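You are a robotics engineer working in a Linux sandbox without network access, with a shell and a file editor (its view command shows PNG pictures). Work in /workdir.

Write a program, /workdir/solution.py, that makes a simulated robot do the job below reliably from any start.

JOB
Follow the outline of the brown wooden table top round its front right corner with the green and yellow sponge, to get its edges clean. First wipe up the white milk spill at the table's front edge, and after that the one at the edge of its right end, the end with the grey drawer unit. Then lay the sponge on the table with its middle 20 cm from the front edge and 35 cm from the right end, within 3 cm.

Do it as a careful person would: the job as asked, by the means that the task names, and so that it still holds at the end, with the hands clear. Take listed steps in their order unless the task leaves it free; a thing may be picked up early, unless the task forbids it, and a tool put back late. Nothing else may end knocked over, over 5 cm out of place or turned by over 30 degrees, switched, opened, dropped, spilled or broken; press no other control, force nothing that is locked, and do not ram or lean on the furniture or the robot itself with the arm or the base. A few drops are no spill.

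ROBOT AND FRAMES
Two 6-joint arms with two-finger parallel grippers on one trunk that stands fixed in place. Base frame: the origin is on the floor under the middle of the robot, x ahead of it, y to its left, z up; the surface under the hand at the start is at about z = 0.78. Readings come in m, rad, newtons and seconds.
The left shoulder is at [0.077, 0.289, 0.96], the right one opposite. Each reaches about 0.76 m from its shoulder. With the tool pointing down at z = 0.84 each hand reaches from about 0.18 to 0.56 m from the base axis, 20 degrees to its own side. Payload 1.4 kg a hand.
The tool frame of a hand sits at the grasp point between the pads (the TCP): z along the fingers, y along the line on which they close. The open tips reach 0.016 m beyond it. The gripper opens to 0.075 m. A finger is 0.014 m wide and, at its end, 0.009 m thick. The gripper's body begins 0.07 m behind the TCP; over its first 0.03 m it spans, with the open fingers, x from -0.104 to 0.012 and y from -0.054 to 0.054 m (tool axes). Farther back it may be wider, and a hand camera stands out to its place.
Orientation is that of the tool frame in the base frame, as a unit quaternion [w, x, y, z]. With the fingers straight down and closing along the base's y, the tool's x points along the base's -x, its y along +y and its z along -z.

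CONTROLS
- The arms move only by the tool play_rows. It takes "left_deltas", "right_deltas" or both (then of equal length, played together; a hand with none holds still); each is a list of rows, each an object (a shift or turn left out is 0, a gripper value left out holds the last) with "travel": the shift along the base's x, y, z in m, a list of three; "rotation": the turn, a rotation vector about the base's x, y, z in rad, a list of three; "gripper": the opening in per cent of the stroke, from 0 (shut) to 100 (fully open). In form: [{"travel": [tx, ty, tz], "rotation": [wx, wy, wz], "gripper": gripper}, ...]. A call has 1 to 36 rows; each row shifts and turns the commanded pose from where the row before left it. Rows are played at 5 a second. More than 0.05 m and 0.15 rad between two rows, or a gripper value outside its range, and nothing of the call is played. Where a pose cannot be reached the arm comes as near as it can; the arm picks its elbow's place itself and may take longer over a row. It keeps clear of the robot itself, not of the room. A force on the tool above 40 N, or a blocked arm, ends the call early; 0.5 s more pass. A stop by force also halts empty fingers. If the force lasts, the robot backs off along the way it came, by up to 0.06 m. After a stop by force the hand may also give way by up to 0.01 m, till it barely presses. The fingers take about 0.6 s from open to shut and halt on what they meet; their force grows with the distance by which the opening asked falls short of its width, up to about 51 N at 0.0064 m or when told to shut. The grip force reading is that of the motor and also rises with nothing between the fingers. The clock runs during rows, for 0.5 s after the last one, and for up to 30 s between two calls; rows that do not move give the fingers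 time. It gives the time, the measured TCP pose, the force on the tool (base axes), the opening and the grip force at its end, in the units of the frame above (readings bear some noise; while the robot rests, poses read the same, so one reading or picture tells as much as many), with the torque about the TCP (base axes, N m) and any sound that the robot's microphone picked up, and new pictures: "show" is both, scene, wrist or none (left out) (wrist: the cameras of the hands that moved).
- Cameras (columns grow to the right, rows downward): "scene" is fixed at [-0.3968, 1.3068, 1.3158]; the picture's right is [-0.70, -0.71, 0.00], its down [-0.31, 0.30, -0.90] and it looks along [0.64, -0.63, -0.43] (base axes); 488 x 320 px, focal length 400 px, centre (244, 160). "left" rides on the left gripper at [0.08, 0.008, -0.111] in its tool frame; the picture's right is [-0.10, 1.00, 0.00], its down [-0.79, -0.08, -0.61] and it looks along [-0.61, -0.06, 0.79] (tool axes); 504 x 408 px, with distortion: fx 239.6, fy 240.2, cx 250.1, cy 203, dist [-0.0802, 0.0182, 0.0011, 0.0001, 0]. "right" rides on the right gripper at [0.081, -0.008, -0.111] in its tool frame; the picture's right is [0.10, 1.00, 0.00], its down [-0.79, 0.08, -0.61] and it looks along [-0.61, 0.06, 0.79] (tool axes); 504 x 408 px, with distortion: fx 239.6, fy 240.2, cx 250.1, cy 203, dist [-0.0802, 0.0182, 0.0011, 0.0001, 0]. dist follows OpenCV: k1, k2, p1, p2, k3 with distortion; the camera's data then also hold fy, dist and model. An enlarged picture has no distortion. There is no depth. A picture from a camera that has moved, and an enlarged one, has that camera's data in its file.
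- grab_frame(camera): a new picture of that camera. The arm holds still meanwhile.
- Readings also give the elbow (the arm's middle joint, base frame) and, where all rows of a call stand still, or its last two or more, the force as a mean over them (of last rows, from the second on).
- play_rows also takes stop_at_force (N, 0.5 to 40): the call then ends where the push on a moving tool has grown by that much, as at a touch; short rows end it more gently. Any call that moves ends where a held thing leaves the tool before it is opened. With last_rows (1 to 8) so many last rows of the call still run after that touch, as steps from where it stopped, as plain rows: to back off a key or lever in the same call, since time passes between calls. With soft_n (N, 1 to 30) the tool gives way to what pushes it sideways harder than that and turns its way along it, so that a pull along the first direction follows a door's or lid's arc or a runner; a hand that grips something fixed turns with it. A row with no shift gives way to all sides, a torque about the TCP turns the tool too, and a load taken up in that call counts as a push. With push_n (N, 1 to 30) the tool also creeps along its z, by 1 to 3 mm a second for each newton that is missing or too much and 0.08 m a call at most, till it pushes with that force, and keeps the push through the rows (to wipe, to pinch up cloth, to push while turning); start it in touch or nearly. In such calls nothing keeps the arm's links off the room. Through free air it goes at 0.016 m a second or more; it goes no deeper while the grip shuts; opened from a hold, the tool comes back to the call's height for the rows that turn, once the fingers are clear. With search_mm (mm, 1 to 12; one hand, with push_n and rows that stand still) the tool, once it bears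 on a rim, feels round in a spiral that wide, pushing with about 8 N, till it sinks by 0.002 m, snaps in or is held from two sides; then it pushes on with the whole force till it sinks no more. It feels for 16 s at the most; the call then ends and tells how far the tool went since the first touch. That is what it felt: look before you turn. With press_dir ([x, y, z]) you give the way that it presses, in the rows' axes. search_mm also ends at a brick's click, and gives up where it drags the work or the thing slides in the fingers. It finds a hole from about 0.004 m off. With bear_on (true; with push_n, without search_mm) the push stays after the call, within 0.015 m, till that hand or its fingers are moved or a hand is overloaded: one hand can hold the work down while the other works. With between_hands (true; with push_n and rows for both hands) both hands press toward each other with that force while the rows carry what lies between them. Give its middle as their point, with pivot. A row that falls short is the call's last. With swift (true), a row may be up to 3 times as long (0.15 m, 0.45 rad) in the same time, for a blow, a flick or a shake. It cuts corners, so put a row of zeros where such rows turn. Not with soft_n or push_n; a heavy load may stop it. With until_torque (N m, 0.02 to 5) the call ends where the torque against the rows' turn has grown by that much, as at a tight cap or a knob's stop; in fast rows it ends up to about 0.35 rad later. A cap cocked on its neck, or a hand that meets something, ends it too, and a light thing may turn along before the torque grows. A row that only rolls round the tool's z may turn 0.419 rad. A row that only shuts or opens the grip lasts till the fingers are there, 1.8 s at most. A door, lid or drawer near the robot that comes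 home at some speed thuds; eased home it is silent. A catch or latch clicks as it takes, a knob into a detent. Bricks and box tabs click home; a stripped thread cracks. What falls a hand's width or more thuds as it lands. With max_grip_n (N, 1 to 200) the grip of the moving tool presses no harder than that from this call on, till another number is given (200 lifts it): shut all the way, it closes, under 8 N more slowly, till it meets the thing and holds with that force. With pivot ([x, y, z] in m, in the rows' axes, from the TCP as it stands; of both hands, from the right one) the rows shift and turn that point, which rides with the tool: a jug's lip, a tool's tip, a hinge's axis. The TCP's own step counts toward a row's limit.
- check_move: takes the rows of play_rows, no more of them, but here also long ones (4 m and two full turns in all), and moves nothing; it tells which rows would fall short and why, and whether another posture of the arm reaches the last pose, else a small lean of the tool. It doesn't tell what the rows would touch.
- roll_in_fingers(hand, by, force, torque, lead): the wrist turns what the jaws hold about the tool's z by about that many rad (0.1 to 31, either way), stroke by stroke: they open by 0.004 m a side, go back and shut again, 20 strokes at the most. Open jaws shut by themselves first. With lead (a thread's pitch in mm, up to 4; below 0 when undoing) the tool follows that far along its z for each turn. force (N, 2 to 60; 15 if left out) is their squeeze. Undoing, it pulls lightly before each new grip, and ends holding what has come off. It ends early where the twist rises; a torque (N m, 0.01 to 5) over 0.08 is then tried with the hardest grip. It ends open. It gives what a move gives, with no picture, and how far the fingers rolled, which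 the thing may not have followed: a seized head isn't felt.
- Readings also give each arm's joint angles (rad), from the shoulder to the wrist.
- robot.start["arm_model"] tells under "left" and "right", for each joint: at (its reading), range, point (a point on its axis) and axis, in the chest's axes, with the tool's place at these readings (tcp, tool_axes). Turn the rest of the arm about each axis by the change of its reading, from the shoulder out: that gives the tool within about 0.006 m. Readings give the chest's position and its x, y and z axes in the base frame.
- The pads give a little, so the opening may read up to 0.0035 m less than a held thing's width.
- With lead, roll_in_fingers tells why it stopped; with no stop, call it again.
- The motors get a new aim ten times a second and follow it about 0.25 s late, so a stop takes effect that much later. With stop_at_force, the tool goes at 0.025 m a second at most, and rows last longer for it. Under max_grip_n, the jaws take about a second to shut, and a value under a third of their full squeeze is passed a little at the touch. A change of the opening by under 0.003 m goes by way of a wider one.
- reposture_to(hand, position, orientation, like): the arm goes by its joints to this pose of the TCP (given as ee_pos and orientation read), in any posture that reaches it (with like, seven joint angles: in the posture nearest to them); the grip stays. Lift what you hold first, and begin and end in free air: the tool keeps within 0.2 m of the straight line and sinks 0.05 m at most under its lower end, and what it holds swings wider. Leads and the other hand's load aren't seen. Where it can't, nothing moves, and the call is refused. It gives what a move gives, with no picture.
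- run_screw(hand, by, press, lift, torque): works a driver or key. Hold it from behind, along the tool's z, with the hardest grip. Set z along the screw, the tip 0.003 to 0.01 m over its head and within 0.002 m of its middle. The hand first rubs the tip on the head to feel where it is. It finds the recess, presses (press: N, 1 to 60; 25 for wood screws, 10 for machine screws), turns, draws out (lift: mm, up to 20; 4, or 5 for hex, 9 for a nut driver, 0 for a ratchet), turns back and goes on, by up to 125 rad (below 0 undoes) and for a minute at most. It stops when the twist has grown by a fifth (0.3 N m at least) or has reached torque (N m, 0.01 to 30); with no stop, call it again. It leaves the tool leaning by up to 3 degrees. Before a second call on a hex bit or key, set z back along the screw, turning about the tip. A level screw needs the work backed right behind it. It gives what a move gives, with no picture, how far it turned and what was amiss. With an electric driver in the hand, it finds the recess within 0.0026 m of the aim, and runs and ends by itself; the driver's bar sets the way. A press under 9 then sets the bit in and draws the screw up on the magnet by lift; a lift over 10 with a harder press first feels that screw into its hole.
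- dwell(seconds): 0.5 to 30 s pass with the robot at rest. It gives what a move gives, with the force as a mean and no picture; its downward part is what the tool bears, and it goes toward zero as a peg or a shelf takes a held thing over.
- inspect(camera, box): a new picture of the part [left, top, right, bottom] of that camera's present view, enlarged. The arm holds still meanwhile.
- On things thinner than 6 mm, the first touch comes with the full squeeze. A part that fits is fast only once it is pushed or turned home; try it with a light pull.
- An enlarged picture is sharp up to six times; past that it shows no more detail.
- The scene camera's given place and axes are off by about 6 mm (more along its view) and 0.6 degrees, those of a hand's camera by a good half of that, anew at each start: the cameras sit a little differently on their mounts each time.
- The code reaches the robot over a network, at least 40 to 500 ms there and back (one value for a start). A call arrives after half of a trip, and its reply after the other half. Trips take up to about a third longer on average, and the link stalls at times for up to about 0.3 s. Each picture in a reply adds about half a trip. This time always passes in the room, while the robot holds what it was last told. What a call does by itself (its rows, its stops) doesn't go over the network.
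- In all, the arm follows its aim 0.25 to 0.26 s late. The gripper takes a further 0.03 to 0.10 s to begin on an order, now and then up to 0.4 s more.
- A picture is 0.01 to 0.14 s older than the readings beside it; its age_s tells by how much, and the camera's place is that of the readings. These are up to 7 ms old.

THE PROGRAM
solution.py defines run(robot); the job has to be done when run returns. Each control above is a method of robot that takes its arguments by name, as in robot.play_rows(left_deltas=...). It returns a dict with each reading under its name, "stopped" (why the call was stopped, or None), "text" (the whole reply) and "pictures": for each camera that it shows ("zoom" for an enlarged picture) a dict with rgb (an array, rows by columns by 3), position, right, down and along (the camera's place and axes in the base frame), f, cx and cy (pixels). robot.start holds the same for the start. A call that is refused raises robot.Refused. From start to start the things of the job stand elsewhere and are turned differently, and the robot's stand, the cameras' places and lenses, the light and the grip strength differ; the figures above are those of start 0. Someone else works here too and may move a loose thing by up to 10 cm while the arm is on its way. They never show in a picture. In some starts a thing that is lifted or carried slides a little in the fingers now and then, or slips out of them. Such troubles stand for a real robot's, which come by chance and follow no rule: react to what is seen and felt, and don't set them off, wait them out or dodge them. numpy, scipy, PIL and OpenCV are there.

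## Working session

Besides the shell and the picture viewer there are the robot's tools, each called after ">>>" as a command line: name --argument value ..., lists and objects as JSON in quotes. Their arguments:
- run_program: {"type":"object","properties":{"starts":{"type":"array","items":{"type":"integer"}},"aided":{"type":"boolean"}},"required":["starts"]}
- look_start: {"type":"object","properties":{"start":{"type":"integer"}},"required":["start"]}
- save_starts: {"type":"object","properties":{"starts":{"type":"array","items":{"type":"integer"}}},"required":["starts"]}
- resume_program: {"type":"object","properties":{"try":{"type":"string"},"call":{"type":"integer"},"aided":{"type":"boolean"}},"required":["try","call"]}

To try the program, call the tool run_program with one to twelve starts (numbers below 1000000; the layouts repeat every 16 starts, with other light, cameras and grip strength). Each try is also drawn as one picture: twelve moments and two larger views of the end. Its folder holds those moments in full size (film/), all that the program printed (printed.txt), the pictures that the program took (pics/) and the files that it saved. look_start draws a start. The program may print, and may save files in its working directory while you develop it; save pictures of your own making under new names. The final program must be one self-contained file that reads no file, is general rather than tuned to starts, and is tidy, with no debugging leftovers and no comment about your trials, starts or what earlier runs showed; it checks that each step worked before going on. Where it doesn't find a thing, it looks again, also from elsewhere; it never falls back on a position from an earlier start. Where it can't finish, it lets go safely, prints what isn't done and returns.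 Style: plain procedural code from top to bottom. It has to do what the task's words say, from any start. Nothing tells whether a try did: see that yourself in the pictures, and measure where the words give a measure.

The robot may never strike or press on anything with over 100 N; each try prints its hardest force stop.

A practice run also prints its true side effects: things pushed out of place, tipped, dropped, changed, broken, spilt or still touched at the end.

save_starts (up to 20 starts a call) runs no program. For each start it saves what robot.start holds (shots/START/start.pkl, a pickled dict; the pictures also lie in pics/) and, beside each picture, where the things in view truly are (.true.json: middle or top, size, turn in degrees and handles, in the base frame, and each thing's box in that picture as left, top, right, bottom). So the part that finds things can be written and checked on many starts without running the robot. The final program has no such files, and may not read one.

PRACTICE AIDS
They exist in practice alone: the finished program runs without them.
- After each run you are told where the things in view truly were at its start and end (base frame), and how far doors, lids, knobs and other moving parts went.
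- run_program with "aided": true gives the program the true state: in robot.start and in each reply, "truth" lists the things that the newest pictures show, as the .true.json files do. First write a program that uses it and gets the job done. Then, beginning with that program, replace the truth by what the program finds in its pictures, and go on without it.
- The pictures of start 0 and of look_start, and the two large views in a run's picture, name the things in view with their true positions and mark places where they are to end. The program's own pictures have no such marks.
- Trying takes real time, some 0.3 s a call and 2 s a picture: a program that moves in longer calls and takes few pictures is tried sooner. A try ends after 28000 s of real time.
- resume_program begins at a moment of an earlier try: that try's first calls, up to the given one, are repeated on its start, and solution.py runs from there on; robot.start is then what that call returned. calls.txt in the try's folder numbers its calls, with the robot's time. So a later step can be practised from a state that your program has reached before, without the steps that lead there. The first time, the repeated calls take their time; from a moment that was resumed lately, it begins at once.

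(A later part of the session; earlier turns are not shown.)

>>> run_program --starts '[0,5]' --aided true

```text
start 0: the program ran to its end; ended at 474 s after 324 calls; force stops 0; side effects: none; picture: runs/009_start0/film.png
truly, at the start (base frame, m): sponge middle [0.34, 0.246, 0.796]; table front strip top [0.407, 0.55, 0.78], turned -90.0 degrees; parcel scale tare button middle [0.576, -0.25, 0.844], slid to -0.0 (shut 0.0, open 0.002); parcel scale middle [0.695, -0.19, 0.97], turned -90.0 degrees
truly, at the end (base frame, m): sponge middle [0.482, 0.034, 0.796]; table front strip top [0.407, 0.55, 0.78], turned -90.0 degrees; rubber stamp middle [0.66, -0.46, 0.909], turned -80.0 degrees
truly, parts that move: parcel scale tare button slides from 0 (shut) to 2 (open) mm: -0 at the start, -0 to -0 on the way, -0 at the end; mode dial turns from -40 (shut) to 40 (open) degrees: -40 at the start, -40 to -40 on the way, -40 at the end
miss 0.003470337398123565

start 5: the program ran to its end; ended at 450 s after 209 calls; force stops 0; side effects: none; picture: runs/009_start5/film.png
truly, at the start (base frame, m): sponge middle [0.563, 0.083, 0.796]; table front strip top [0.457, 0.6, 0.78], turned -90.0 degrees; parcel scale tare button middle [0.626, -0.2, 0.844], slid to -0.0 (shut 0.0, open 0.002)
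truly, at the end (base frame, m): sponge middle [0.528, 0.082, 0.796]; table front strip top [0.457, 0.6, 0.78], turned -90.0 degrees
truly, parts that move: parcel scale tare button slides from 0 (shut) to 2 (open) mm: -0 at the start, -0 to -0 on the way, -0 at the end; mode dial turns from -40 (shut) to 40 (open) degrees: -40 at the start, -40 to -40 on the way, -40 at the end; undo key slides from 0 (shut) to 3 (open) mm: -0 at the start, -0 to -0 on the way, -0 at the end; feed key slides from 0 (shut) to 3 (open) mm: -0 at the start, -0 to -0 on the way, -0 at the end
milk left of the front spill: not seen
milk left of the front spill: 0.0 square cm
milk left of the end spill: 2.5 square cm
milk left of the end spill: 0.0 square cm
miss 0.0015251289238842325
```

```bash
cd /workdir/runs/009_start0 && ls; cut -c1-260 trace.txt
```

```text
calls.txt
film
film.png
log.pkl
pics
printed.txt
solution.py
trace.txt
   VIEW 0 right 0.6s table [0.2773, -0.3082, 0.7807, -0.0058] sp rough ([0.3568, 0.2735, 3.5756], [0.0761, 0.5821]) true [0.34, 0.246, 0.796] 0.812
   VIEW 0 left 0.5s table [0.2776, -0.3126, 0.7835, -0.0039] sp sure ([0.3421, 0.2454, 0.3604], [0.0624, 0.5582]) true [0.34, 0.246, 0.796] 0.812
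1 4.2 survey>go_to_rest>move l 11 err [-2, 1, -2] p [0.2464, 0.4162, 0.9681] F [-0.9, -1.5, -0.4] w 0.0749 0.0 
2 5.7 survey>look_from>move r 4 err [0, 0, -4] p [0.2783, -0.0908, 1.0219] F [3.9, 1.1, 1.0] w 0.075 0.0 
   VIEW 4 right 0.5s table [0.2671, -0.3145, 0.783, -0.0135] sp rough ([0.3526, 0.2657, 0.3682], [0.0777, 0.5813]) true [0.34, 0.246, 0.796] 0.812
5 9.6 survey>look_from>move r 5 err [0, 4, 1] p [0.3054, -0.2078, 0.9482] F [5.4, 1.8, 2.2] w 0.075 0.1 
   VIEW 7 right 0.4s table [0.2659, -0.3201, 0.7817, -0.0151] sp None ([0.3526, 0.2657, 0.3682], [0.0778, 0.587]) true [0.34, 0.246, 0.796] 0.812
8 13.3 survey>look_from>move r 5 err [1, 0, 4] p [0.3165, -0.0935, 0.91] F [-1.2, -4.4, 0.4] w 0.075 0.0 
   VIEW 10 right 0.3s table [0.2662, -0.3213, 0.7814, -0.0073] sp rough ([0.3434, 0.2577, 0.3988], [0.073, 0.5796]) true [0.34, 0.246, 0.796] 0.812
11 18.1 survey>go_to_rest>move r 11 err [-3, 1, -1] p [0.2558, -0.4029, 0.9726] F [-2.1, 2.9, -2.6] w 0.075 0.1 
12 21.1 survey>look_from>move l 11 err [1, 2, 1] p [0.2723, 0.101, 1.0221] F [2.3, 1.1, 0.0] w 0.0749 0.1 
   VIEW 14 left 0.3s table [0.2666, -0.321, 0.7819, -0.0115] sp sure ([0.3362, 0.2417, 0.3465], [0.0631, 0.5634]) true [0.34, 0.246, 0.796] 0.812
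15 24.7 survey>look_from>move l 5 err [1, 1, 6] p [0.3026, 0.0225, 0.9276] F [-1.5, 1.7, 2.1] w 0.0749 0.0 
   VIEW 17 left 0.3s table [0.2675, -0.3218, 0.7822, -0.0102] sp None ([0.3362, 0.2417, 0.3465], [0.063, 0.5642]) true [0.34, 0.246, 0.796] 0.812
18 29.1 fetch>search_sponge>look_from>move l 9 err [5, 0, 2] p [0.2534, 0.2618, 0.945] F [1.7, -1.1, 1.5] w 0.0749 0.1 
   VIEW 20 left 0.4s table [0.2669, -0.3245, 0.781, -0.016] sp sure ([0.338, 0.2418, 0.3535], [0.062, 0.5673]) true [0.34, 0.246, 0.796] 0.812
21 32.4 fetch>pick_up>set_fingers l 2 err [5, 0, 2] p [0.2533, 0.2619, 0.9449] F [1.2, -1.2, 2.0] w 0.0749 0.1 
22 34.4 fetch>pick_up>move l 6 err [-4, 1, -3] p [0.299, 0.2346, 0.8746] F [-3.8, 3.2, -0.5] w 0.0749 0.1 
   VIEW 24 left 0.4s table [0.2671, -0.3244, 0.7804, -0.018] sp sure ([0.3387, 0.2408, 0.3472], [0.0614, 0.5664]) true [0.34, 0.246, 0.796] 0.812
25 37.9 fetch>pick_up>move l 4 err [-3, 0, 1] p [0.3339, 0.2446, 0.8431] F [-3.0, 0.6, 0.6] w 0.0749 0.0 
26 38.8 fetch>pick_up>settle l 1 err [0, 0, -1] p [0.3372, 0.2439, 0.8407] F [-2.9, -0.6, -0.4] w 0.0749 0.0 
   VIEW 28 left 0.4s table [0.2671, -0.3247, 0.78, -0.0186] sp sure ([0.3387, 0.2428, 0.3486], [0.0611, 0.5687]) true [0.34, 0.246, 0.796] 0.812
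29 42.7 fetch>pick_up>move l 6 err [5, -1, 2] p [0.3419, 0.2451, 0.8028] F [0.2, -1.7, 1.4] w 0.0749 0.1 
30 43.6 fetch>pick_up>settle l 1 err [-1, 0, -2] p [0.3368, 0.2456, 0.7992] F [-1.3, 1.1, 0.4] w 0.0749 0.0 
   VIEW 32 left 0.4s table [0.2672, -0.3252, 0.7794, -0.0184] sp sure ([0.3369, 0.2409, 3.4897], [0.0593, 0.5673]) true [0.34, 0.246, 0.796] 0.812
33 49.7 fetch>pick_up>set_fingers l 2 err [1, 0, -2] p [0.3382, 0.2463, 0.7994] F [2.6, -3.2, 2.2] w 0.0389 9.0 
34 52.5 fetch>carry>rise>move l 2 err [-5, 1, -6] p [0.3334, 0.2475, 0.8199] F [-0.2, -0.4, -2.2] w 0.0366 9.5 
35 55.0 fetch>carry>move l 9 err [-2, 2, -2] p [0.3929, 0.0799, 0.825] F [-4.0, 5.7, 0.8] w 0.0366 8.9 
36 56.6 fetch>carry>move l 4 err [0, 0, 3] p [0.3954, 0.0775, 0.805] F [0.1, 0.2, 3.2] w 0.0364 9.7 
37 57.5 fetch>release_here>move l 1 err [0, 0, 4] p [0.3953, 0.0773, 0.8051] F [-0.9, 1.3, 3.3] w 0.0364 9.2 
38 58.8 fetch>release_here>let_go>set_fingers l 2 err [0, 0, 4] p [0.3952, 0.0773, 0.805] F [0.4, 0.5, 3.0] w 0.0744 0.1 
39 61.2 fetch>release_here>let_go>move l 8 err [-3, 2, -10] p [0.3552, 0.0653, 0.8853] F [0.8, 0.9, -2.4] w 0.0744 0.1 
40 62.1 fetch>release_here>let_go>settle l 1 err [0, 0, -1] p [0.3576, 0.0631, 0.8947] F [-0.5, 1.9, -3.2] w 0.0744 0.1 
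   VIEW 42 left 0.2s table [0.2677, -0.3247, 0.7799, -0.0169] sp sure ([0.3923, 0.0746, 0.3535], [0.1178, 0.4013]) true [0.397, 0.081, 0.796] 0.812
43 67.3 fetch>pick_up>go_to_rest>move l 13 err [-1, -2, 7] p [0.2446, 0.4156, 0.9773] F [-1.2, -2.9, -2.5] w 0.0744 0.1 
44 68.4 fetch>pick_up>set_fingers r 2 err [-3, 0, 0] p [0.2567, -0.4035, 0.9738] F [-0.3, 0.2, -0.6] w 0.075 0.0 
45 72.7 fetch>pick_up>move r 17 err [2, -1, 5] p [0.3605, 0.0743, 0.8883] F [-5.9, -8.3, -1.3] w 0.075 0.1 
   VIEW 47 right 0.4s table [0.2675, -0.3225, 0.7791, -0.0172] sp sure ([0.3904, 0.0772, 0.3408], [0.116, 0.4018]) true [0.397, 0.081, 0.796] 0.812
48 76.1 fetch>pick_up>move r 4 err [-1, 0, 4] p [0.3883, 0.0898, 0.8567] F [1.2, 2.8, 0.1] w 0.075 0.0 
49 77.0 fetch>pick_up>settle r 1 err [-1, 0, 0] p [0.3881, 0.0902, 0.8525] F [-5.0, -8.1, -0.2] w 0.075 0.1 
   VIEW 51 right 0.3s table [0.2671, -0.3225, 0.7789, -0.0178] sp sure ([0.3908, 0.0768, 0.3423], [0.1165, 0.4014]) true [0.397, 0.081, 0.796] 0.812
52 80.6 fetch>pick_up>move r 5 err [1, 3, 5] p [0.3912, 0.0937, 0.818] F [-1.2, -0.8, 2.1] w 0.075 0.0 
53 81.6 fetch>pick_up>settle r 1 err [0, 0, -1] p [0.3897, 0.0904, 0.8127] F [-0.7, 0.8, 1.4] w 0.075 0.0 
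   VIEW 55 right 0.3s table [0.267, -0.323, 0.7788, -0.0179] sp sure ([0.3894, 0.0764, 0.3406], [0.1152, 0.4015]) true [0.397, 0.081, 0.796] 0.812
56 87.9 fetch>pick_up>set_fingers r 2 err [1, 0, -2] p [0.3913, 0.0901, 0.8118] F [-1.8, -2.2, 1.0] w 0.0394 9.1 
57 89.5 wipe_edges>carry>rise>move r 2 err [-5, -6, -17] p [0.386, 0.0839, 0.8212] F [0.1, 1.9, -2.9] w 0.0369 9.5 
58 90.5 wipe_edges>carry>rise>settle r 1 err [0, 2, -2] p [0.3905, 0.0912, 0.8361] F [-0.5, -1.3, -1.5] w 0.0369 9.6 
59 93.4 wipe_edges>carry>move r 11 err [3, 0, 6] p [0.3362, -0.1068, 0.8405] F [3.1, 4.2, -0.9] w 0.0369 9.7 
60 94.3 wipe_edges>carry>settle r 1 err [1, 1, 3] p [0.3343, -0.106, 0.8382] F [2.2, 1.2, 1.6] w 0.0369 9.1 
61 96.0 wipe_edges>carry>move r 4 err [2, 4, 7] p [0.3355, -0.103, 0.8167] F [0.9, -0.5, 3.2] w 0.0369 9.3 
62 101.8 wipe_edges>scrub>stroke>move r 25 err [23, 64, -1] p [0.3569, -0.0431, 0.8087] F [-0.8, 9.6, 5.6] w 0.0319 10.0 
63 107.7 wipe_edges>scrub>stroke>move r 25 err [10, 59, -2] p [0.3589, -0.0477, 0.808] F [-0.6, 8.1, 5.7] w 0.0296 11.8 
64 109.1 wipe_edges>scrub>stroke>move r 27 err [19, 50, -2] p [0.353, -0.0571, 0.8072] F [3.4, 4.8, 3.5] w 0.0296 13.7 ["right hand out of reach, approached as far as the arm can: row 3 (row 3: the arm would meet the robot's body; short by 0.004 m and 0.0 rad)
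65 110.0 release_here>move r 1 err [-4, -6, -5] p [0.3485, -0.0631, 0.8067] F [3.8, 4.7, 4.0] w 0.0297 13.2 
66 111.5 release_here>let_go>set_fingers r 2 err [-7, 4, 0] p [0.346, -0.0532, 0.8118] F [-0.2, 4.2, 4.7] w 0.0744 0.1 
67 112.5 release_here>let_go>move r 8 err [40, -10, -90] p [0.344, -0.059, 0.811] F [3.1, 5.3, 2.7] w 0.0745 0.1 ["right hand out of reach, approached as far as the arm can: row 1 (row 1: the arm would meet the robot's body; short by 0.008 m and 0.0 rad)"]
   VIEW 69 right 0.2s table [0.2672, -0.3211, 0.7786, -0.0171] sp rough ([0.3362, -0.0708, 3.0465], [0.0647, 0.2514]) true [0.359, -0.063, 0.796] 0.812
70 115.2 fetch>search_sponge>look_from>rise>move r 4 err [0, 0, -58] p [0.3439, -0.0593, 0.8109] F [2.3, 5.0, 2.3] w 0.0745 0.1 ["right hand out of reach, approached as far as the arm can: row 1 (row 1: the arm would meet the robot's body; short by 0.015 m and
71 116.1 fetch>search_sponge>look_from>move r 12 err [74, 63, -136] p [0.3439, -0.0593, 0.8109] F [2.8, 5.6, 2.4] w 0.0745 0.1 ["right hand out of reach, approached as far as the arm can: row 1 (row 1: the arm would meet the robot's body; short by 0.015 m and 
   VIEW 73 right 0.3s table [0.2673, -0.3205, 0.7785, -0.0168] sp rough ([0.341, -0.0653, 0.055], [0.0694, 0.2564]) true [0.359, -0.063, 0.796] 0.812
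74 118.9 fetch>search_sponge>look_from>rise>move r 4 err [0, 0, -58] p [0.3438, -0.0595, 0.8109] F [2.8, 4.8, 3.1] w 0.0745 0.0 ["right hand out of reach, approached as far as the arm can: row 1 (row 1: the arm would meet the robot's body; short by 0.013 m and
75 119.9 fetch>search_sponge>look_from>move r 12 err [69, 58, -136] p [0.3438, -0.0595, 0.8108] F [1.8, 4.7, 3.0] w 0.0745 0.0 ["right hand out of reach, approached as far as the arm can: row 1 (row 1: the arm would meet the robot's body; short by 0.014 m and 
   VIEW 77 right 0.3s table [0.2673, -0.3202, 0.7785, -0.0167] sp rough ([0.3419, -0.0673, -0.0379], [0.0703, 0.2541]) true [0.359, -0.063, 0.796] 0.812
78 123.3 fetch>search_sponge>look_from>rise>move r 4 err [-34, -44, -34] p [0.3097, -0.1044, 0.8349] F [-1.9, -1.6, -2.4] w 0.0751 0.0 
79 124.4 fetch>search_sponge>look_from>rise>settle r 2 err [2, -6, 0] p [0.3458, -0.0661, 0.8692] F [-2.1, -2.4, -2.3] w 0.0751 0.0 
80 127.0 fetch>search_sponge>look_from>move r 9 err [14, -20, -11] p [0.3109, 0.1177, 1.0186] F [2.7, 4.8, 3.4] w 0.0751 0.0 ['right hand out of reach, approached as far as the arm can: row 9 (row 9: joint 4 at its end (1 is at the shoulder); short by 0.03 m a
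   VIEW 82 right 0.3s table [0.2678, -0.3194, 0.7787, -0.0161] sp sure ([0.3349, -0.1003, 0.3459], [0.0636, 0.2201]) true [0.339, -0.107, 0.796] 0.812
83 129.9 fetch>pick_up>set_fingers r 2 err [0, 0, 0] p [0.3109, 0.1177, 1.0182] F [0.1, -0.5, 0.8] w 0.0751 0.0 
84 132.6 fetch>pick_up>move r 9 err [-3, -2, -3] p [0.3003, -0.1082, 0.8814] F [3.3, 4.2, 0.5] w 0.0751 0.1 
   VIEW 86 right 0.3s table [0.268, -0.3188, 0.7788, -0.0159] sp sure ([0.3315, -0.1065, 0.3303], [0.0601, 0.2132]) true [0.339, -0.107, 0.796] 0.812
87 135.9 fetch>pick_up>move r 4 err [-9, -5, -2] p [0.3243, -0.1055, 0.8488] F [-3.1, -2.4, -0.2] w 0.0751 0.1 
88 136.9 fetch>pick_up>settle r 1 err [1, 1, 0] p [0.3339, -0.0998, 0.8507] F [-2.0, -0.2, -0.4] w 0.0751 0.1 
   VIEW 90 right 0.3s table [0.2691, -0.3179, 0.7784, -0.0139] sp sure ([0.3316, -0.1068, 3.4857], [0.0595, 0.212]) true [0.339, -0.107, 0.796] 0.812
91 140.5 fetch>pick_up>move r 5 err [3, 4, 3] p [0.337, -0.097, 0.8136] F [-0.4, 0.6, 2.4] w 0.0751 0.0 
92 141.4 fetch>pick_up>settle r 1 err [0, 1, 1] p [0.3337, -0.1, 0.8113] F [0.8, 0.7, 1.2] w 0.0751 0.0 
   VIEW 94 right 0.3s table [0.2693, -0.3186, 0.7779, -0.0136] sp sure ([0.3294, -0.1056, 3.4816], [0.0572, 0.2138]) true [0.339, -0.107, 0.796] 0.812
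95 147.6 fetch>pick_up>set_fingers r 2 err [1, 1, 1] p [0.3345, -0.1, 0.8117] F [-0.6, 0.5, 0.7] w 0.0366 9.3 
96 149.2 wipe_edges>carry>rise>move r 2 err [-5, -4, -8] p [0.3292, -0.104, 0.8277] F [0.5, -0.9, -2.0] w 0.0345 8.9 
97 150.1 wipe_edges>carry>rise>settle r 1 err [1, 0, 2] p [0.3353, -0.1001, 0.8372] F [-0.6, -0.6, -2.3] w 0.0345 8.5 
98 151.6 wipe_edges>carry>move r 4 err [3, 2, 4] p [0.3329, -0.1058, 0.8387] F [-1.9, -2.2, -0.3] w 0.0331 9.3 
99 152.6 wipe_edges>carry>settle r 1 err [2, 1, 2] p [0.3319, -0.1071, 0.837] F [-1.6, -2.1, -0.4] w 0.0331 9.5 
100 154.2 wipe_edges>carry>move r 4 err [4, 3, 5] p [0.3344, -0.1041, 0.8152] F [-0.1, -0.5, 2.8] w 0.0331 9.8 
101 160.2 wipe_edges>scrub>stroke>move r 25 err [29, 56, -2] p [0.3595, -0.0515, 0.8078] F [-1.1, 6.1, 7.1] w 0.0331 9.5 
102 166.0 wipe_edges>scrub>stroke>move r 25 err [15, 61, -2] p [0.3611, -0.0461, 0.8079] F [-1.4, 8.2, 8.4] w 0.0315 9.2 
103 167.4 wipe_edges>scrub>stroke>move r 27 err [25, 53, -3] p [0.3556, -0.0546, 0.8072] F [3.7, 3.9, 6.1] w 0.0318 11.4 ["right hand out of reach, approached as far as the arm can: row 3 (row 3: the arm would meet the robot's body; short by 0.011 m and 0.0 ra
104 168.3 release_here>move r 1 err [-2, -3, -4] p [0.3533, -0.0579, 0.8071] F [3.5, 4.9, 6.0] w 0.032 11.1 
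105 169.6 release_here>let_go>set_fingers r 2 err [-5, 11, 2] p [0.3507, -0.0439, 0.8126] F [0.6, 7.5, 6.8] w 0.0745 0.1 
106 170.6 release_here>let_go>move r 8 err [42, -4, -90] p [0.3507, -0.0439, 0.8126] F [0.9, 6.4, 6.6] w 0.0745 0.0 ["right hand out of reach, approached as far as the arm can: row 1 (row 1: the arm would meet the robot's body; short by 0.015 m and 0.017 rad)"
   VIEW 108 right 0.1s table [0.2693, -0.3186, 0.7779, -0.0136] sp rough ([0.3464, -0.0584, -0.0374], [0.0736, 0.2612]) true [0.364, -0.053, 0.796] 0.812
109 173.2 fetch>search_sponge>look_from>rise>move r 4 err [1, 1, -56] p [0.3507, -0.044, 0.8127] F [2.0, 7.4, 4.8] w 0.0746 0.1 ["right hand out of reach, approached as far as the arm can: row 1 (row 1: the arm would meet the robot's body; short by 0.012 m and
110 174.2 fetch>search_sponge>look_from>move r 13 err [70, 69, -135] p [0.3507, -0.044, 0.8127] F [1.2, 7.9, 5.8] w 0.0746 0.2 ["right hand out of reach, approached as far as the arm can: row 1 (row 1: the arm would meet the robot's body; short by 0.012 m and 
   VIEW 112 right 0.2s table [0.2693, -0.3186, 0.7779, -0.0136] sp rough ([0.3464, -0.0588, -0.0596], [0.0736, 0.2608]) true [0.364, -0.053, 0.796] 0.812
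113 176.8 fetch>search_sponge>look_from>rise>move r 4 err [-2, -10, -57] p [0.3482, -0.0543, 0.8115] F [3.2, 7.8, 2.4] w 0.0745 0.1 ["right hand out of reach, approached as far as the arm can: row 1 (row 1: the arm would meet the robot's body; short by 0.009 m
114 177.8 fetch>search_sponge>look_from>move r 12 err [68, 58, -137] p [0.3481, -0.055, 0.8114] F [2.8, 6.2, 3.6] w 0.0745 0.1 ["right hand out of reach, approached as far as the arm can: row 1 (row 1: the arm would meet the robot's body; short by 0.014 m and 
   VIEW 116 right 0.2s table [0.2693, -0.3186, 0.7779, -0.0136] sp rough ([0.3474, -0.0581, 0.0834], [0.0746, 0.2615]) true [0.364, -0.058, 0.796] 0.812
117 180.4 fetch>search_sponge>look_from>rise>move r 4 err [1, 1, -57] p [0.3481, -0.0551, 0.8114] F [2.6, 5.9, 4.0] w 0.0745 0.2 ["right hand out of reach, approached as far as the arm can: row 1 (row 1: the arm would meet the robot's body; short by 0.015 m an
118 181.5 fetch>search_sponge>look_from>move r 10 err [53, -192, -219] p [0.3481, -0.0551, 0.8114] F [2.7, 6.1, 3.4] w 0.0745 0.0 ["right hand out of reach, approached as far as the arm can: row 1 (row 1: the arm would meet the robot's body; short by 0.029 m a
   VIEW 120 right 0.1s table [0.2693, -0.3186, 0.7779, -0.0136] sp rough ([0.3472, -0.0598, 0.0354], [0.0744, 0.2598]) true [0.364, -0.058, 0.796] 0.812
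121 184.1 fetch>search_sponge>look_from>rise>move r 4 err [-1, -3, -58] p [0.3468, -0.0591, 0.8107] F [1.1, 5.6, 3.8] w 0.0746 0.1 ["right hand out of reach, approached as far as the arm can: row 1 (row 1: the arm would meet the robot's body; short by 0.013 m 
122 185.0 fetch>search_sponge>look_from>move r 12 err [66, 55, -137] p [0.3467, -0.0591, 0.8107] F [3.2, 5.9, 4.1] w 0.0746 0.1 ["right hand out of reach, approached as far as the arm can: row 1 (row 1: the arm would meet the robot's body; short by 0.014 m and
   VIEW 124 right 0.2s table [0.2693, -0.3186, 0.7779, -0.0136] sp rough ([0.3473, -0.0622, 0.1066], [0.0745, 0.2574]) true [0.363, -0.062, 0.796] 0.812
125 188.3 fetch>search_sponge>look_from>rise>move r 4 err [-36, -47, -34] p [0.3098, -0.1069, 0.8347] F [-0.5, 1.0, -2.3] w 0.075 0.0 
< truncated lines 111-177 >
...arch_sponge>look_from>rise>move r 4 err [-2, -9, -58] p [0.341, -0.0668, 0.8107] F [2.7, 4.2, 2.5] w 0.0747 0.0 ["right hand out of reach, approached as far as the arm can: row 1 (row 1: the arm would meet the robot's body; short by 0.01 m an
207 306.4 fetch>search_sponge>look_from>move r 12 err [65, 49, -138] p [0.341, -0.0668, 0.8107] F [1.0, 4.6, 2.9] w 0.0747 0.1 ["right hand out of reach, approached as far as the arm can: row 1 (row 1: the arm would meet the robot's body; short by 0.014 m and 
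   VIEW 209 right 0.4s table [0.2685, -0.3178, 0.7768, -0.015] sp sure ([0.3461, -0.0694, 3.206], [0.0738, 0.2495]) true [0.356, -0.07, 0.796] 0.812
210 309.9 fetch>pick_up>rise>move r 4 err [-31, -42, -29] p [0.3094, -0.1097, 0.8403] F [-0.5, -0.1, -3.2] w 0.0748 0.0 
211 311.1 fetch>pick_up>rise>settle r 2 err [0, -5, -2] p [0.3405, -0.0724, 0.8669] F [-2.1, -2.6, -1.9] w 0.0748 0.1 
212 312.2 fetch>pick_up>set_fingers r 2 err [0, -5, -2] p [0.3406, -0.0723, 0.867] F [-0.1, -1.2, -1.2] w 0.0748 0.1 
213 313.9 fetch>pick_up>move r 5 err [3, -1, 3] p [0.3121, -0.0643, 0.8884] F [1.6, -0.3, -0.3] w 0.0748 0.1 
   VIEW 215 right 0.4s table [0.269, -0.3173, 0.7768, -0.0143] sp sure ([0.3272, -0.112, 0.3269], [0.0553, 0.2062]) true [0.333, -0.114, 0.796] 0.812
216 317.2 fetch>pick_up>move r 3 err [3, -1, 2] p [0.2984, -0.1182, 0.8878] F [-1.2, 0.3, 0.1] w 0.0748 0.0 
   VIEW 218 right 0.4s table [0.2689, -0.3175, 0.7768, -0.0146] sp sure ([0.3267, -0.1133, 0.3163], [0.0548, 0.205]) true [0.333, -0.114, 0.796] 0.812
219 320.6 fetch>pick_up>move r 4 err [0, -3, 2] p [0.3281, -0.1098, 0.8528] F [-1.6, 0.4, -0.2] w 0.0748 0.0 
220 321.5 fetch>pick_up>settle r 1 err [0, -1, -1] p [0.3287, -0.1072, 0.8505] F [-3.4, -2.4, -0.2] w 0.0748 0.0 
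   VIEW 222 right 0.4s table [0.2689, -0.3176, 0.7767, -0.0145] sp sure ([0.3261, -0.1137, 0.3239], [0.0542, 0.2047]) true [0.333, -0.114, 0.796] 0.812
223 325.4 fetch>pick_up>move r 6 err [4, 4, 5] p [0.3327, -0.1023, 0.8154] F [-1.8, -1.2, 2.7] w 0.0748 0.0 
224 326.4 fetch>pick_up>settle r 1 err [0, 1, 0] p [0.3287, -0.1056, 0.8107] F [0.1, 0.9, 4.1] w 0.0748 0.0 
   VIEW 226 right 0.2s table [0.2688, -0.3178, 0.7767, -0.0147] sp sure ([0.3241, -0.1146, 0.3129], [0.0523, 0.204]) true [0.333, -0.114, 0.796] 0.812
227 333.0 fetch>pick_up>set_fingers r 2 err [1, 1, 1] p [0.3296, -0.105, 0.8111] F [0.6, 0.8, 3.2] w 0.0373 9.6 
228 334.7 wipe_edges>carry>rise>move r 2 err [-4, -3, -9] p [0.3255, -0.1085, 0.8267] F [-0.7, 0.0, -1.2] w 0.0347 8.9 
229 335.6 wipe_edges>carry>rise>settle r 1 err [0, 0, 0] p [0.3294, -0.1057, 0.8355] F [1.6, 2.7, -2.7] w 0.0347 8.9 
230 337.1 wipe_edges>carry>move r 4 err [1, 0, 5] p [0.3312, -0.107, 0.84] F [-2.0, -4.2, 0.1] w 0.0347 8.9 
231 338.0 wipe_edges>carry>settle r 1 err [0, 0, 0] p [0.3294, -0.107, 0.8356] F [-2.1, -2.4, -0.1] w 0.0347 9.0 
232 339.6 wipe_edges>carry>move r 4 err [3, 4, 6] p [0.333, -0.1023, 0.8156] F [-0.6, -0.2, 2.6] w 0.0347 9.5 
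233 345.4 wipe_edges>scrub>stroke>move r 25 err [27, 59, -2] p [0.3569, -0.0476, 0.8081] F [-1.2, 8.1, 7.9] w 0.0321 9.6 
234 351.2 wipe_edges>scrub>stroke>move r 25 err [14, 61, -2] p [0.3597, -0.0457, 0.808] F [-0.4, 9.8, 6.7] w 0.0321 9.4 
235 352.6 wipe_edges>scrub>stroke>move r 27 err [23, 51, -3] p [0.3529, -0.0553, 0.8074] F [2.9, 4.3, 6.8] w 0.0325 11.8 ["right hand out of reach, approached as far as the arm can: row 3 (row 3: the arm would meet the robot's body; short by 0.008 m and 0.0 ra
236 353.5 release_here>move r 1 err [0, -1, -3] p [0.3524, -0.0561, 0.8072] F [4.0, 4.8, 5.5] w 0.0325 11.1 
237 354.8 release_here>let_go>set_fingers r 2 err [-3, 14, 2] p [0.3502, -0.0414, 0.8127] F [2.6, 6.8, 5.8] w 0.0742 0.1 
238 355.8 release_here>let_go>move r 8 err [42, -4, -91] p [0.3502, -0.0414, 0.8127] F [1.5, 7.4, 6.5] w 0.0742 0.0 ["right hand out of reach, approached as far as the arm can: row 1 (row 1: the arm would meet the robot's body; short by 0.014 m and 0.017 rad)"
   VIEW 240 right 0.1s table [0.2688, -0.3178, 0.7767, -0.0147] sp rough ([0.3468, -0.0556, 3.1159], [0.0741, 0.2633]) true [0.363, -0.05, 0.796] 0.812
241 358.4 fetch>search_sponge>look_from>rise>move r 4 err [1, 1, -56] p [0.3502, -0.0414, 0.8127] F [0.9, 6.7, 6.3] w 0.0742 0.1 ["right hand out of reach, approached as far as the arm can: row 1 (row 1: the arm would meet the robot's body; short by 0.014 m an
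242 359.3 fetch>search_sponge>look_from>move r 13 err [70, 69, -137] p [0.3502, -0.0415, 0.8127] F [1.4, 7.5, 5.0] w 0.0742 0.1 ["right hand out of reach, approached as far as the arm can: row 1 (row 1: the arm would meet the robot's body; short by 0.012 m and
   VIEW 244 right 0.1s table [0.2688, -0.3178, 0.7767, -0.0147] sp rough ([0.3471, -0.053, 0.0499], [0.0743, 0.2659]) true [0.363, -0.05, 0.796] 0.812
245 361.9 fetch>search_sponge>look_from>rise>move r 4 err [1, 1, -56] p [0.3502, -0.0415, 0.8127] F [0.4, 7.5, 5.7] w 0.0742 0.0 ["right hand out of reach, approached as far as the arm can: row 1 (row 1: the arm would meet the robot's body; short by 0.014 m an
246 362.9 fetch>search_sponge>look_from>move r 13 err [69, 66, -137] p [0.3502, -0.0415, 0.8127] F [1.5, 7.5, 5.2] w 0.0742 0.0 ["right hand out of reach, approached as far as the arm can: row 1 (row 1: the arm would meet the robot's body; short by 0.013 m and
   VIEW 248 right 0.1s table [0.2688, -0.3178, 0.7767, -0.0147] sp rough ([0.3464, -0.0563, -0.062], [0.0738, 0.2626]) true [0.363, -0.05, 0.796] 0.812
249 365.5 fetch>search_sponge>look_from>rise>move r 4 err [1, 1, -56] p [0.3502, -0.0416, 0.8127] F [1.5, 7.0, 5.7] w 0.0742 0.1 ["right hand out of reach, approached as far as the arm can: row 1 (row 1: the arm would meet the robot's body; short by 0.016 m an
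250 366.5 fetch>search_sponge>look_from>move r 10 err [56, -179, -217] p [0.3502, -0.0416, 0.8127] F [1.0, 7.2, 5.5] w 0.0742 0.1 ["right hand out of reach, approached as far as the arm can: row 1 (row 1: the arm would meet the robot's body; short by 0.028 m a
   VIEW 252 right 0.1s table [0.2688, -0.3178, 0.7767, -0.0147] sp rough ([0.3468, -0.056, -0.0266], [0.0741, 0.2629]) true [0.363, -0.05, 0.796] 0.812
253 369.3 fetch>search_sponge>look_from>rise>move r 4 err [-21, -38, -62] p [0.3283, -0.0802, 0.8073] F [3.2, 4.9, 0.2] w 0.0751 0.0 ["right hand out of reach, approached as far as the arm can: row 2 (row 2: the arm would meet the robot's body; short by 0.004 
254 370.2 fetch>search_sponge>look_from>move r 10 err [47, 28, -142] p [0.3272, -0.0821, 0.8072] F [2.8, 4.6, 0.5] w 0.0751 0.0 ["right hand out of reach, approached as far as the arm can: row 1 (row 1: the arm would meet the robot's body; short by 0.015 m and
   VIEW 256 right 0.5s table [0.2692, -0.3176, 0.7764, -0.0142] sp sure ([0.3425, -0.0885, 0.2516], [0.0701, 0.2301]) true [0.353, -0.087, 0.796] 0.812
257 374.1 fetch>pick_up>rise>move r 5 err [-17, -20, -16] p [0.3093, -0.1035, 0.8522] F [-0.6, -0.2, -2.3] w 0.0749 0.1 
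258 375.0 fetch>pick_up>rise>settle r 1 err [0, -2, -2] p [0.3261, -0.0853, 0.867] F [-0.8, -3.4, -2.6] w 0.0749 0.0 
259 376.1 fetch>pick_up>set_fingers r 2 err [0, -2, -1] p [0.3263, -0.0847, 0.8672] F [-0.2, -1.1, -1.4] w 0.0749 0.1 
260 377.8 fetch>pick_up>move r 5 err [2, -2, 0] p [0.3098, -0.0921, 0.8858] F [0.0, 1.2, -1.6] w 0.0749 0.1 
   VIEW 262 right 0.3s table [0.2692, -0.3175, 0.7765, -0.0142] sp sure ([0.3337, -0.1057, 0.355], [0.0615, 0.2127]) true [0.34, -0.107, 0.796] 0.812
263 381.1 fetch>pick_up>move r 3 err [3, 1, 7] p [0.3388, -0.0979, 0.8579] F [0.4, 1.1, 2.2] w 0.0749 0.2 
264 382.0 fetch>pick_up>settle r 1 err [0, 0, 0] p [0.3357, -0.0991, 0.8513] F [0.9, 1.4, 1.4] w 0.0749 0.1 
   VIEW 266 right 0.4s table [0.2693, -0.3176, 0.7765, -0.0141] sp sure ([0.3332, -0.1071, 3.4948], [0.0609, 0.2113]) true [0.34, -0.107, 0.796] 0.812
267 385.7 fetch>pick_up>move r 5 err [0, 0, 3] p [0.3359, -0.0993, 0.8132] F [-0.5, 0.9, 2.0] w 0.0749 0.1 
268 386.6 fetch>pick_up>settle r 1 err [0, 0, -1] p [0.3359, -0.0997, 0.8094] F [1.3, 2.9, 1.0] w 0.0749 0.0 
   VIEW 270 right 0.3s table [0.2692, -0.3176, 0.7764, -0.0142] sp sure ([0.3307, -0.107, 0.3562], [0.0585, 0.2114]) true [0.34, -0.107, 0.796] 0.812
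271 393.2 fetch>pick_up>set_fingers r 2 err [1, 0, -1] p [0.3365, -0.0992, 0.8095] F [0.7, 0.2, 2.5] w 0.0384 9.4 
272 394.9 wipe_edges>carry>rise>move r 2 err [-5, -5, -12] p [0.3312, -0.1047, 0.8239] F [0.9, 0.0, -2.0] w 0.0361 9.0 
273 395.8 wipe_edges>carry>rise>settle r 1 err [2, 0, 1] p [0.3381, -0.0993, 0.8365] F [2.5, 1.6, -3.6] w 0.036 8.9 
274 397.3 wipe_edges>carry>move r 4 err [4, 1, 3] p [0.3336, -0.1054, 0.8386] F [-0.1, -2.3, -0.5] w 0.036 9.5 
275 398.4 wipe_edges>carry>settle r 1 err [2, 2, 3] p [0.3314, -0.1041, 0.8384] F [1.2, -0.4, -0.5] w 0.036 9.6 
276 399.3 wipe_edges>carry>settle r 1 err [1, 1, 2] p [0.3311, -0.1052, 0.8375] F [0.3, 0.1, 0.5] w 0.036 9.3 
277 400.8 wipe_edges>carry>move r 4 err [0, 1, 4] p [0.3299, -0.1054, 0.814] F [-1.3, -1.0, 2.6] w 0.0361 9.3 
278 406.6 wipe_edges>scrub>stroke>move r 25 err [21, 58, -2] p [0.3514, -0.0481, 0.808] F [-2.0, 8.5, 7.7] w 0.0318 9.1 
279 412.5 wipe_edges>scrub>stroke>move r 25 err [8, 57, -2] p [0.3535, -0.0497, 0.808] F [-0.6, 7.6, 6.9] w 0.0309 10.6 
280 414.0 wipe_edges>scrub>stroke>move r 27 err [20, 49, -3] p [0.3501, -0.0571, 0.8069] F [4.1, 4.9, 6.0] w 0.0313 11.7 ["right hand out of reach, approached as far as the arm can: row 3 (row 3: the arm would meet the robot's body; short by 0.007 m and 0.0 ra
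281 414.9 release_here>move r 1 err [-2, -5, -3] p [0.3482, -0.0619, 0.8067] F [3.1, 4.9, 4.6] w 0.0312 11.7 
282 416.2 release_here>let_go>set_fingers r 2 err [-4, 6, 2] p [0.3461, -0.0511, 0.8118] F [0.9, 5.3, 5.0] w 0.0743 0.0 
283 417.1 release_here>let_go>move r 8 err [40, -10, -92] p [0.3441, -0.0583, 0.8107] F [2.9, 6.1, 2.3] w 0.0748 0.1 ["right hand out of reach, approached as far as the arm can: row 1 (row 1: the arm would meet the robot's body; short by 0.007 m and 0.0 rad)"]
   VIEW 285 right 0.3s table [0.2692, -0.3175, 0.7764, -0.0141] sp rough ([0.3434, -0.064, 0.0644], [0.0706, 0.2545]) true [0.358, -0.062, 0.796] 0.812
286 420.2 lay_sponge>release_here>let_go>set_fingers r 2 err [0, 0, 0] p [0.344, -0.0585, 0.8106] F [1.7, 5.9, 3.0] w 0.0747 0.1 
287 421.1 lay_sponge>release_here>let_go>move r 8 err [41, -6, -91] p [0.3429, -0.0615, 0.8104] F [2.4, 6.4, 2.8] w 0.0748 0.1 ["right hand out of reach, approached as far as the arm can: row 1 (row 1: the arm would meet the robot's body; short by 0.011 m and 
   VIEW 289 right 0.4s table [0.2693, -0.3174, 0.7763, -0.0141] sp rough ([0.3435, -0.0684, 0.0355], [0.0707, 0.25]) true [0.358, -0.065, 0.796] 0.812
290 423.9 lay_sponge>fetch>search_sponge>look_from>rise>move r 4 err [1, 1, -59] p [0.3429, -0.0617, 0.8103] F [1.8, 5.1, 2.9] w 0.0748 0.1 ["right hand out of reach, approached as far as the arm can: row 1 (row 1: the arm would meet the robot's body; short by
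291 425.0 lay_sponge>fetch>search_sponge>look_from>move r 12 err [67, 61, -139] p [0.3429, -0.0617, 0.8103] F [2.9, 5.9, 2.6] w 0.0748 0.0 ["right hand out of reach, approached as far as the arm can: row 1 (row 1: the arm would meet the robot's body; short by 
   VIEW 293 right 0.4s table [0.2693, -0.3173, 0.7762, -0.014] sp rough ([0.3436, -0.0686, 3.1796], [0.0708, 0.2498]) true [0.358, -0.065, 0.796] 0.812
294 428.5 lay_sponge>fetch>search_sponge>look_from>rise>move r 4 err [-31, -44, -31] p [0.3105, -0.1066, 0.8374] F [-0.1, 0.0, -2.3] w 0.075 0.1 
295 429.6 lay_sponge>fetch>search_sponge>look_from>rise>settle r 2 err [2, -6, -2] p [0.3435, -0.0683, 0.8665] F [-1.9, -2.3, -2.2] w 0.075 0.1 
296 432.8 lay_sponge>fetch>search_sponge>look_from>move r 12 err [0, 0, 1] p [0.2764, -0.123, 0.95] F [-1.2, 1.3, -4.4] w 0.075 0.1 
   VIEW 298 right 0.3s table [0.2689, -0.3176, 0.776, -0.0147] sp sure ([0.3308, -0.1096, 3.4524], [0.0588, 0.2089]) true [0.337, -0.11, 0.796] 0.812
299 435.7 lay_sponge>fetch>pick_up>set_fingers r 2 err [1, -1, 1] p [0.277, -0.1233, 0.9507] F [-0.7, 1.2, -2.2] w 0.075 0.1 
300 437.3 lay_sponge>fetch>pick_up>move r 4 err [2, -1, 9] p [0.3007, -0.1151, 0.8955] F [-1.3, -1.3, 3.6] w 0.075 0.1 
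301 438.2 lay_sponge>fetch>pick_up>settle r 1 err [1, 0, -1] p [0.2989, -0.1143, 0.8854] F [-0.5, -0.7, 2.0] w 0.075 0.0 
   VIEW 303 right 0.4s table [0.2689, -0.3176, 0.776, -0.0147] sp sure ([0.3296, -0.1091, 0.3133], [0.0577, 0.2094]) true [0.337, -0.11, 0.796] 0.812
304 441.6 lay_sponge>fetch>pick_up>move r 4 err [-4, -3, -3] p [0.3271, -0.1045, 0.8475] F [-3.7, -1.4, 1.7] w 0.075 0.1 
305 442.5 lay_sponge>fetch>pick_up>settle r 1 err [0, 0, -2] p [0.3314, -0.1018, 0.8488] F [-2.0, -1.2, -1.5] w 0.075 0.0 
   VIEW 307 right 0.4s table [0.2688, -0.3176, 0.776, -0.0148] sp sure ([0.3291, -0.1103, 3.4597], [0.0572, 0.2082]) true [0.337, -0.11, 0.796] 0.812
308 446.4 lay_sponge>fetch>pick_up>move r 6 err [6, 4, 3] p [0.3376, -0.0989, 0.8136] F [-1.1, 0.6, 1.9] w 0.075 0.0 
309 447.4 lay_sponge>fetch>pick_up>settle r 1 err [0, 0, -1] p [0.3318, -0.1024, 0.8092] F [-1.1, 0.8, 1.4] w 0.075 0.1 
   VIEW 311 right 0.2s table [0.2688, -0.3179, 0.776, -0.0149] sp sure ([0.3274, -0.1106, 0.3129], [0.0555, 0.2081]) true [0.337, -0.11, 0.796] 0.812
312 453.8 lay_sponge>fetch>pick_up>set_fingers r 2 err [1, 1, -1] p [0.3325, -0.1018, 0.8092] F [0.0, 0.6, 2.9] w 0.0388 9.2 
313 455.4 lay_sponge>carry>rise>move r 2 err [-5, -3, -11] p [0.3272, -0.1056, 0.825] F [0.6, 0.2, -2.2] w 0.0365 9.1 
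314 456.4 lay_sponge>carry>rise>settle r 1 err [1, 0, 0] p [0.3326, -0.1017, 0.836] F [1.5, 0.8, -2.4] w 0.0365 9.7 
315 459.3 lay_sponge>carry>move r 11 err [5, -1, 11] p [0.4796, 0.0363, 0.8486] F [0.0, 0.6, -0.6] w 0.0364 9.3 
316 460.3 lay_sponge>carry>settle r 1 err [-1, 2, 2] p [0.4737, 0.0395, 0.8396] F [-7.7, -5.7, -0.1] w 0.0355 8.9 
317 461.8 lay_sponge>carry>move r 4 err [0, 4, 5] p [0.4752, 0.0417, 0.8173] F [0.9, -0.5, 1.4] w 0.0355 9.5 
318 462.7 lay_sponge>release_here>move r 1 err [1, 2, 3] p [0.476, 0.0438, 0.8158] F [-5.4, -3.8, 2.1] w 0.0355 9.4 
319 464.9 lay_sponge>release_here>let_go>set_fingers r 2 err [2, 1, 4] p [0.4769, 0.0428, 0.8166] F [0.5, 0.5, -0.6] w 0.0751 0.1 
320 467.2 lay_sponge>release_here>let_go>move r 8 err [1, 5, -8] p [0.4466, 0.0213, 0.8982] F [6.4, 4.3, 0.4] w 0.0751 0.0 
321 468.2 lay_sponge>release_here>let_go>settle r 1 err [-2, -1, -2] p [0.4428, 0.0156, 0.9045] F [2.4, 2.6, 0.6] w 0.0751 0.0 
   VIEW 323 right 0.3s table [0.2688, -0.3178, 0.7757, -0.0149] sp sure ([0.477, 0.0309, 0.6766], [0.203, 0.3518]) true [0.482, 0.034, 0.796] 0.812
324 474.0 lay_sponge>go_to_rest>move r 16 err [-5, -2, 4] p [0.2497, -0.4076, 0.9869] F [-3.3, 0.9, -3.8] w 0.0751 0.0 
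END table [0.2688, -0.3178, 0.7757, -0.0149] {'front': [0.064, 0.2965], 'end': [0.1478, 0.074]}
END left [1.0, 0.6, 0.6, -2.0, 0.5, -0.5] [0.5, 0.9, -0.4, 2.6, 3.4, -2.6]
END right [-1.1, 0.4, 1.2, 1.2, -0.0, -0.8] [-3.7, 5.0, 6.3, 0.7, 0.1, 0.9]
```

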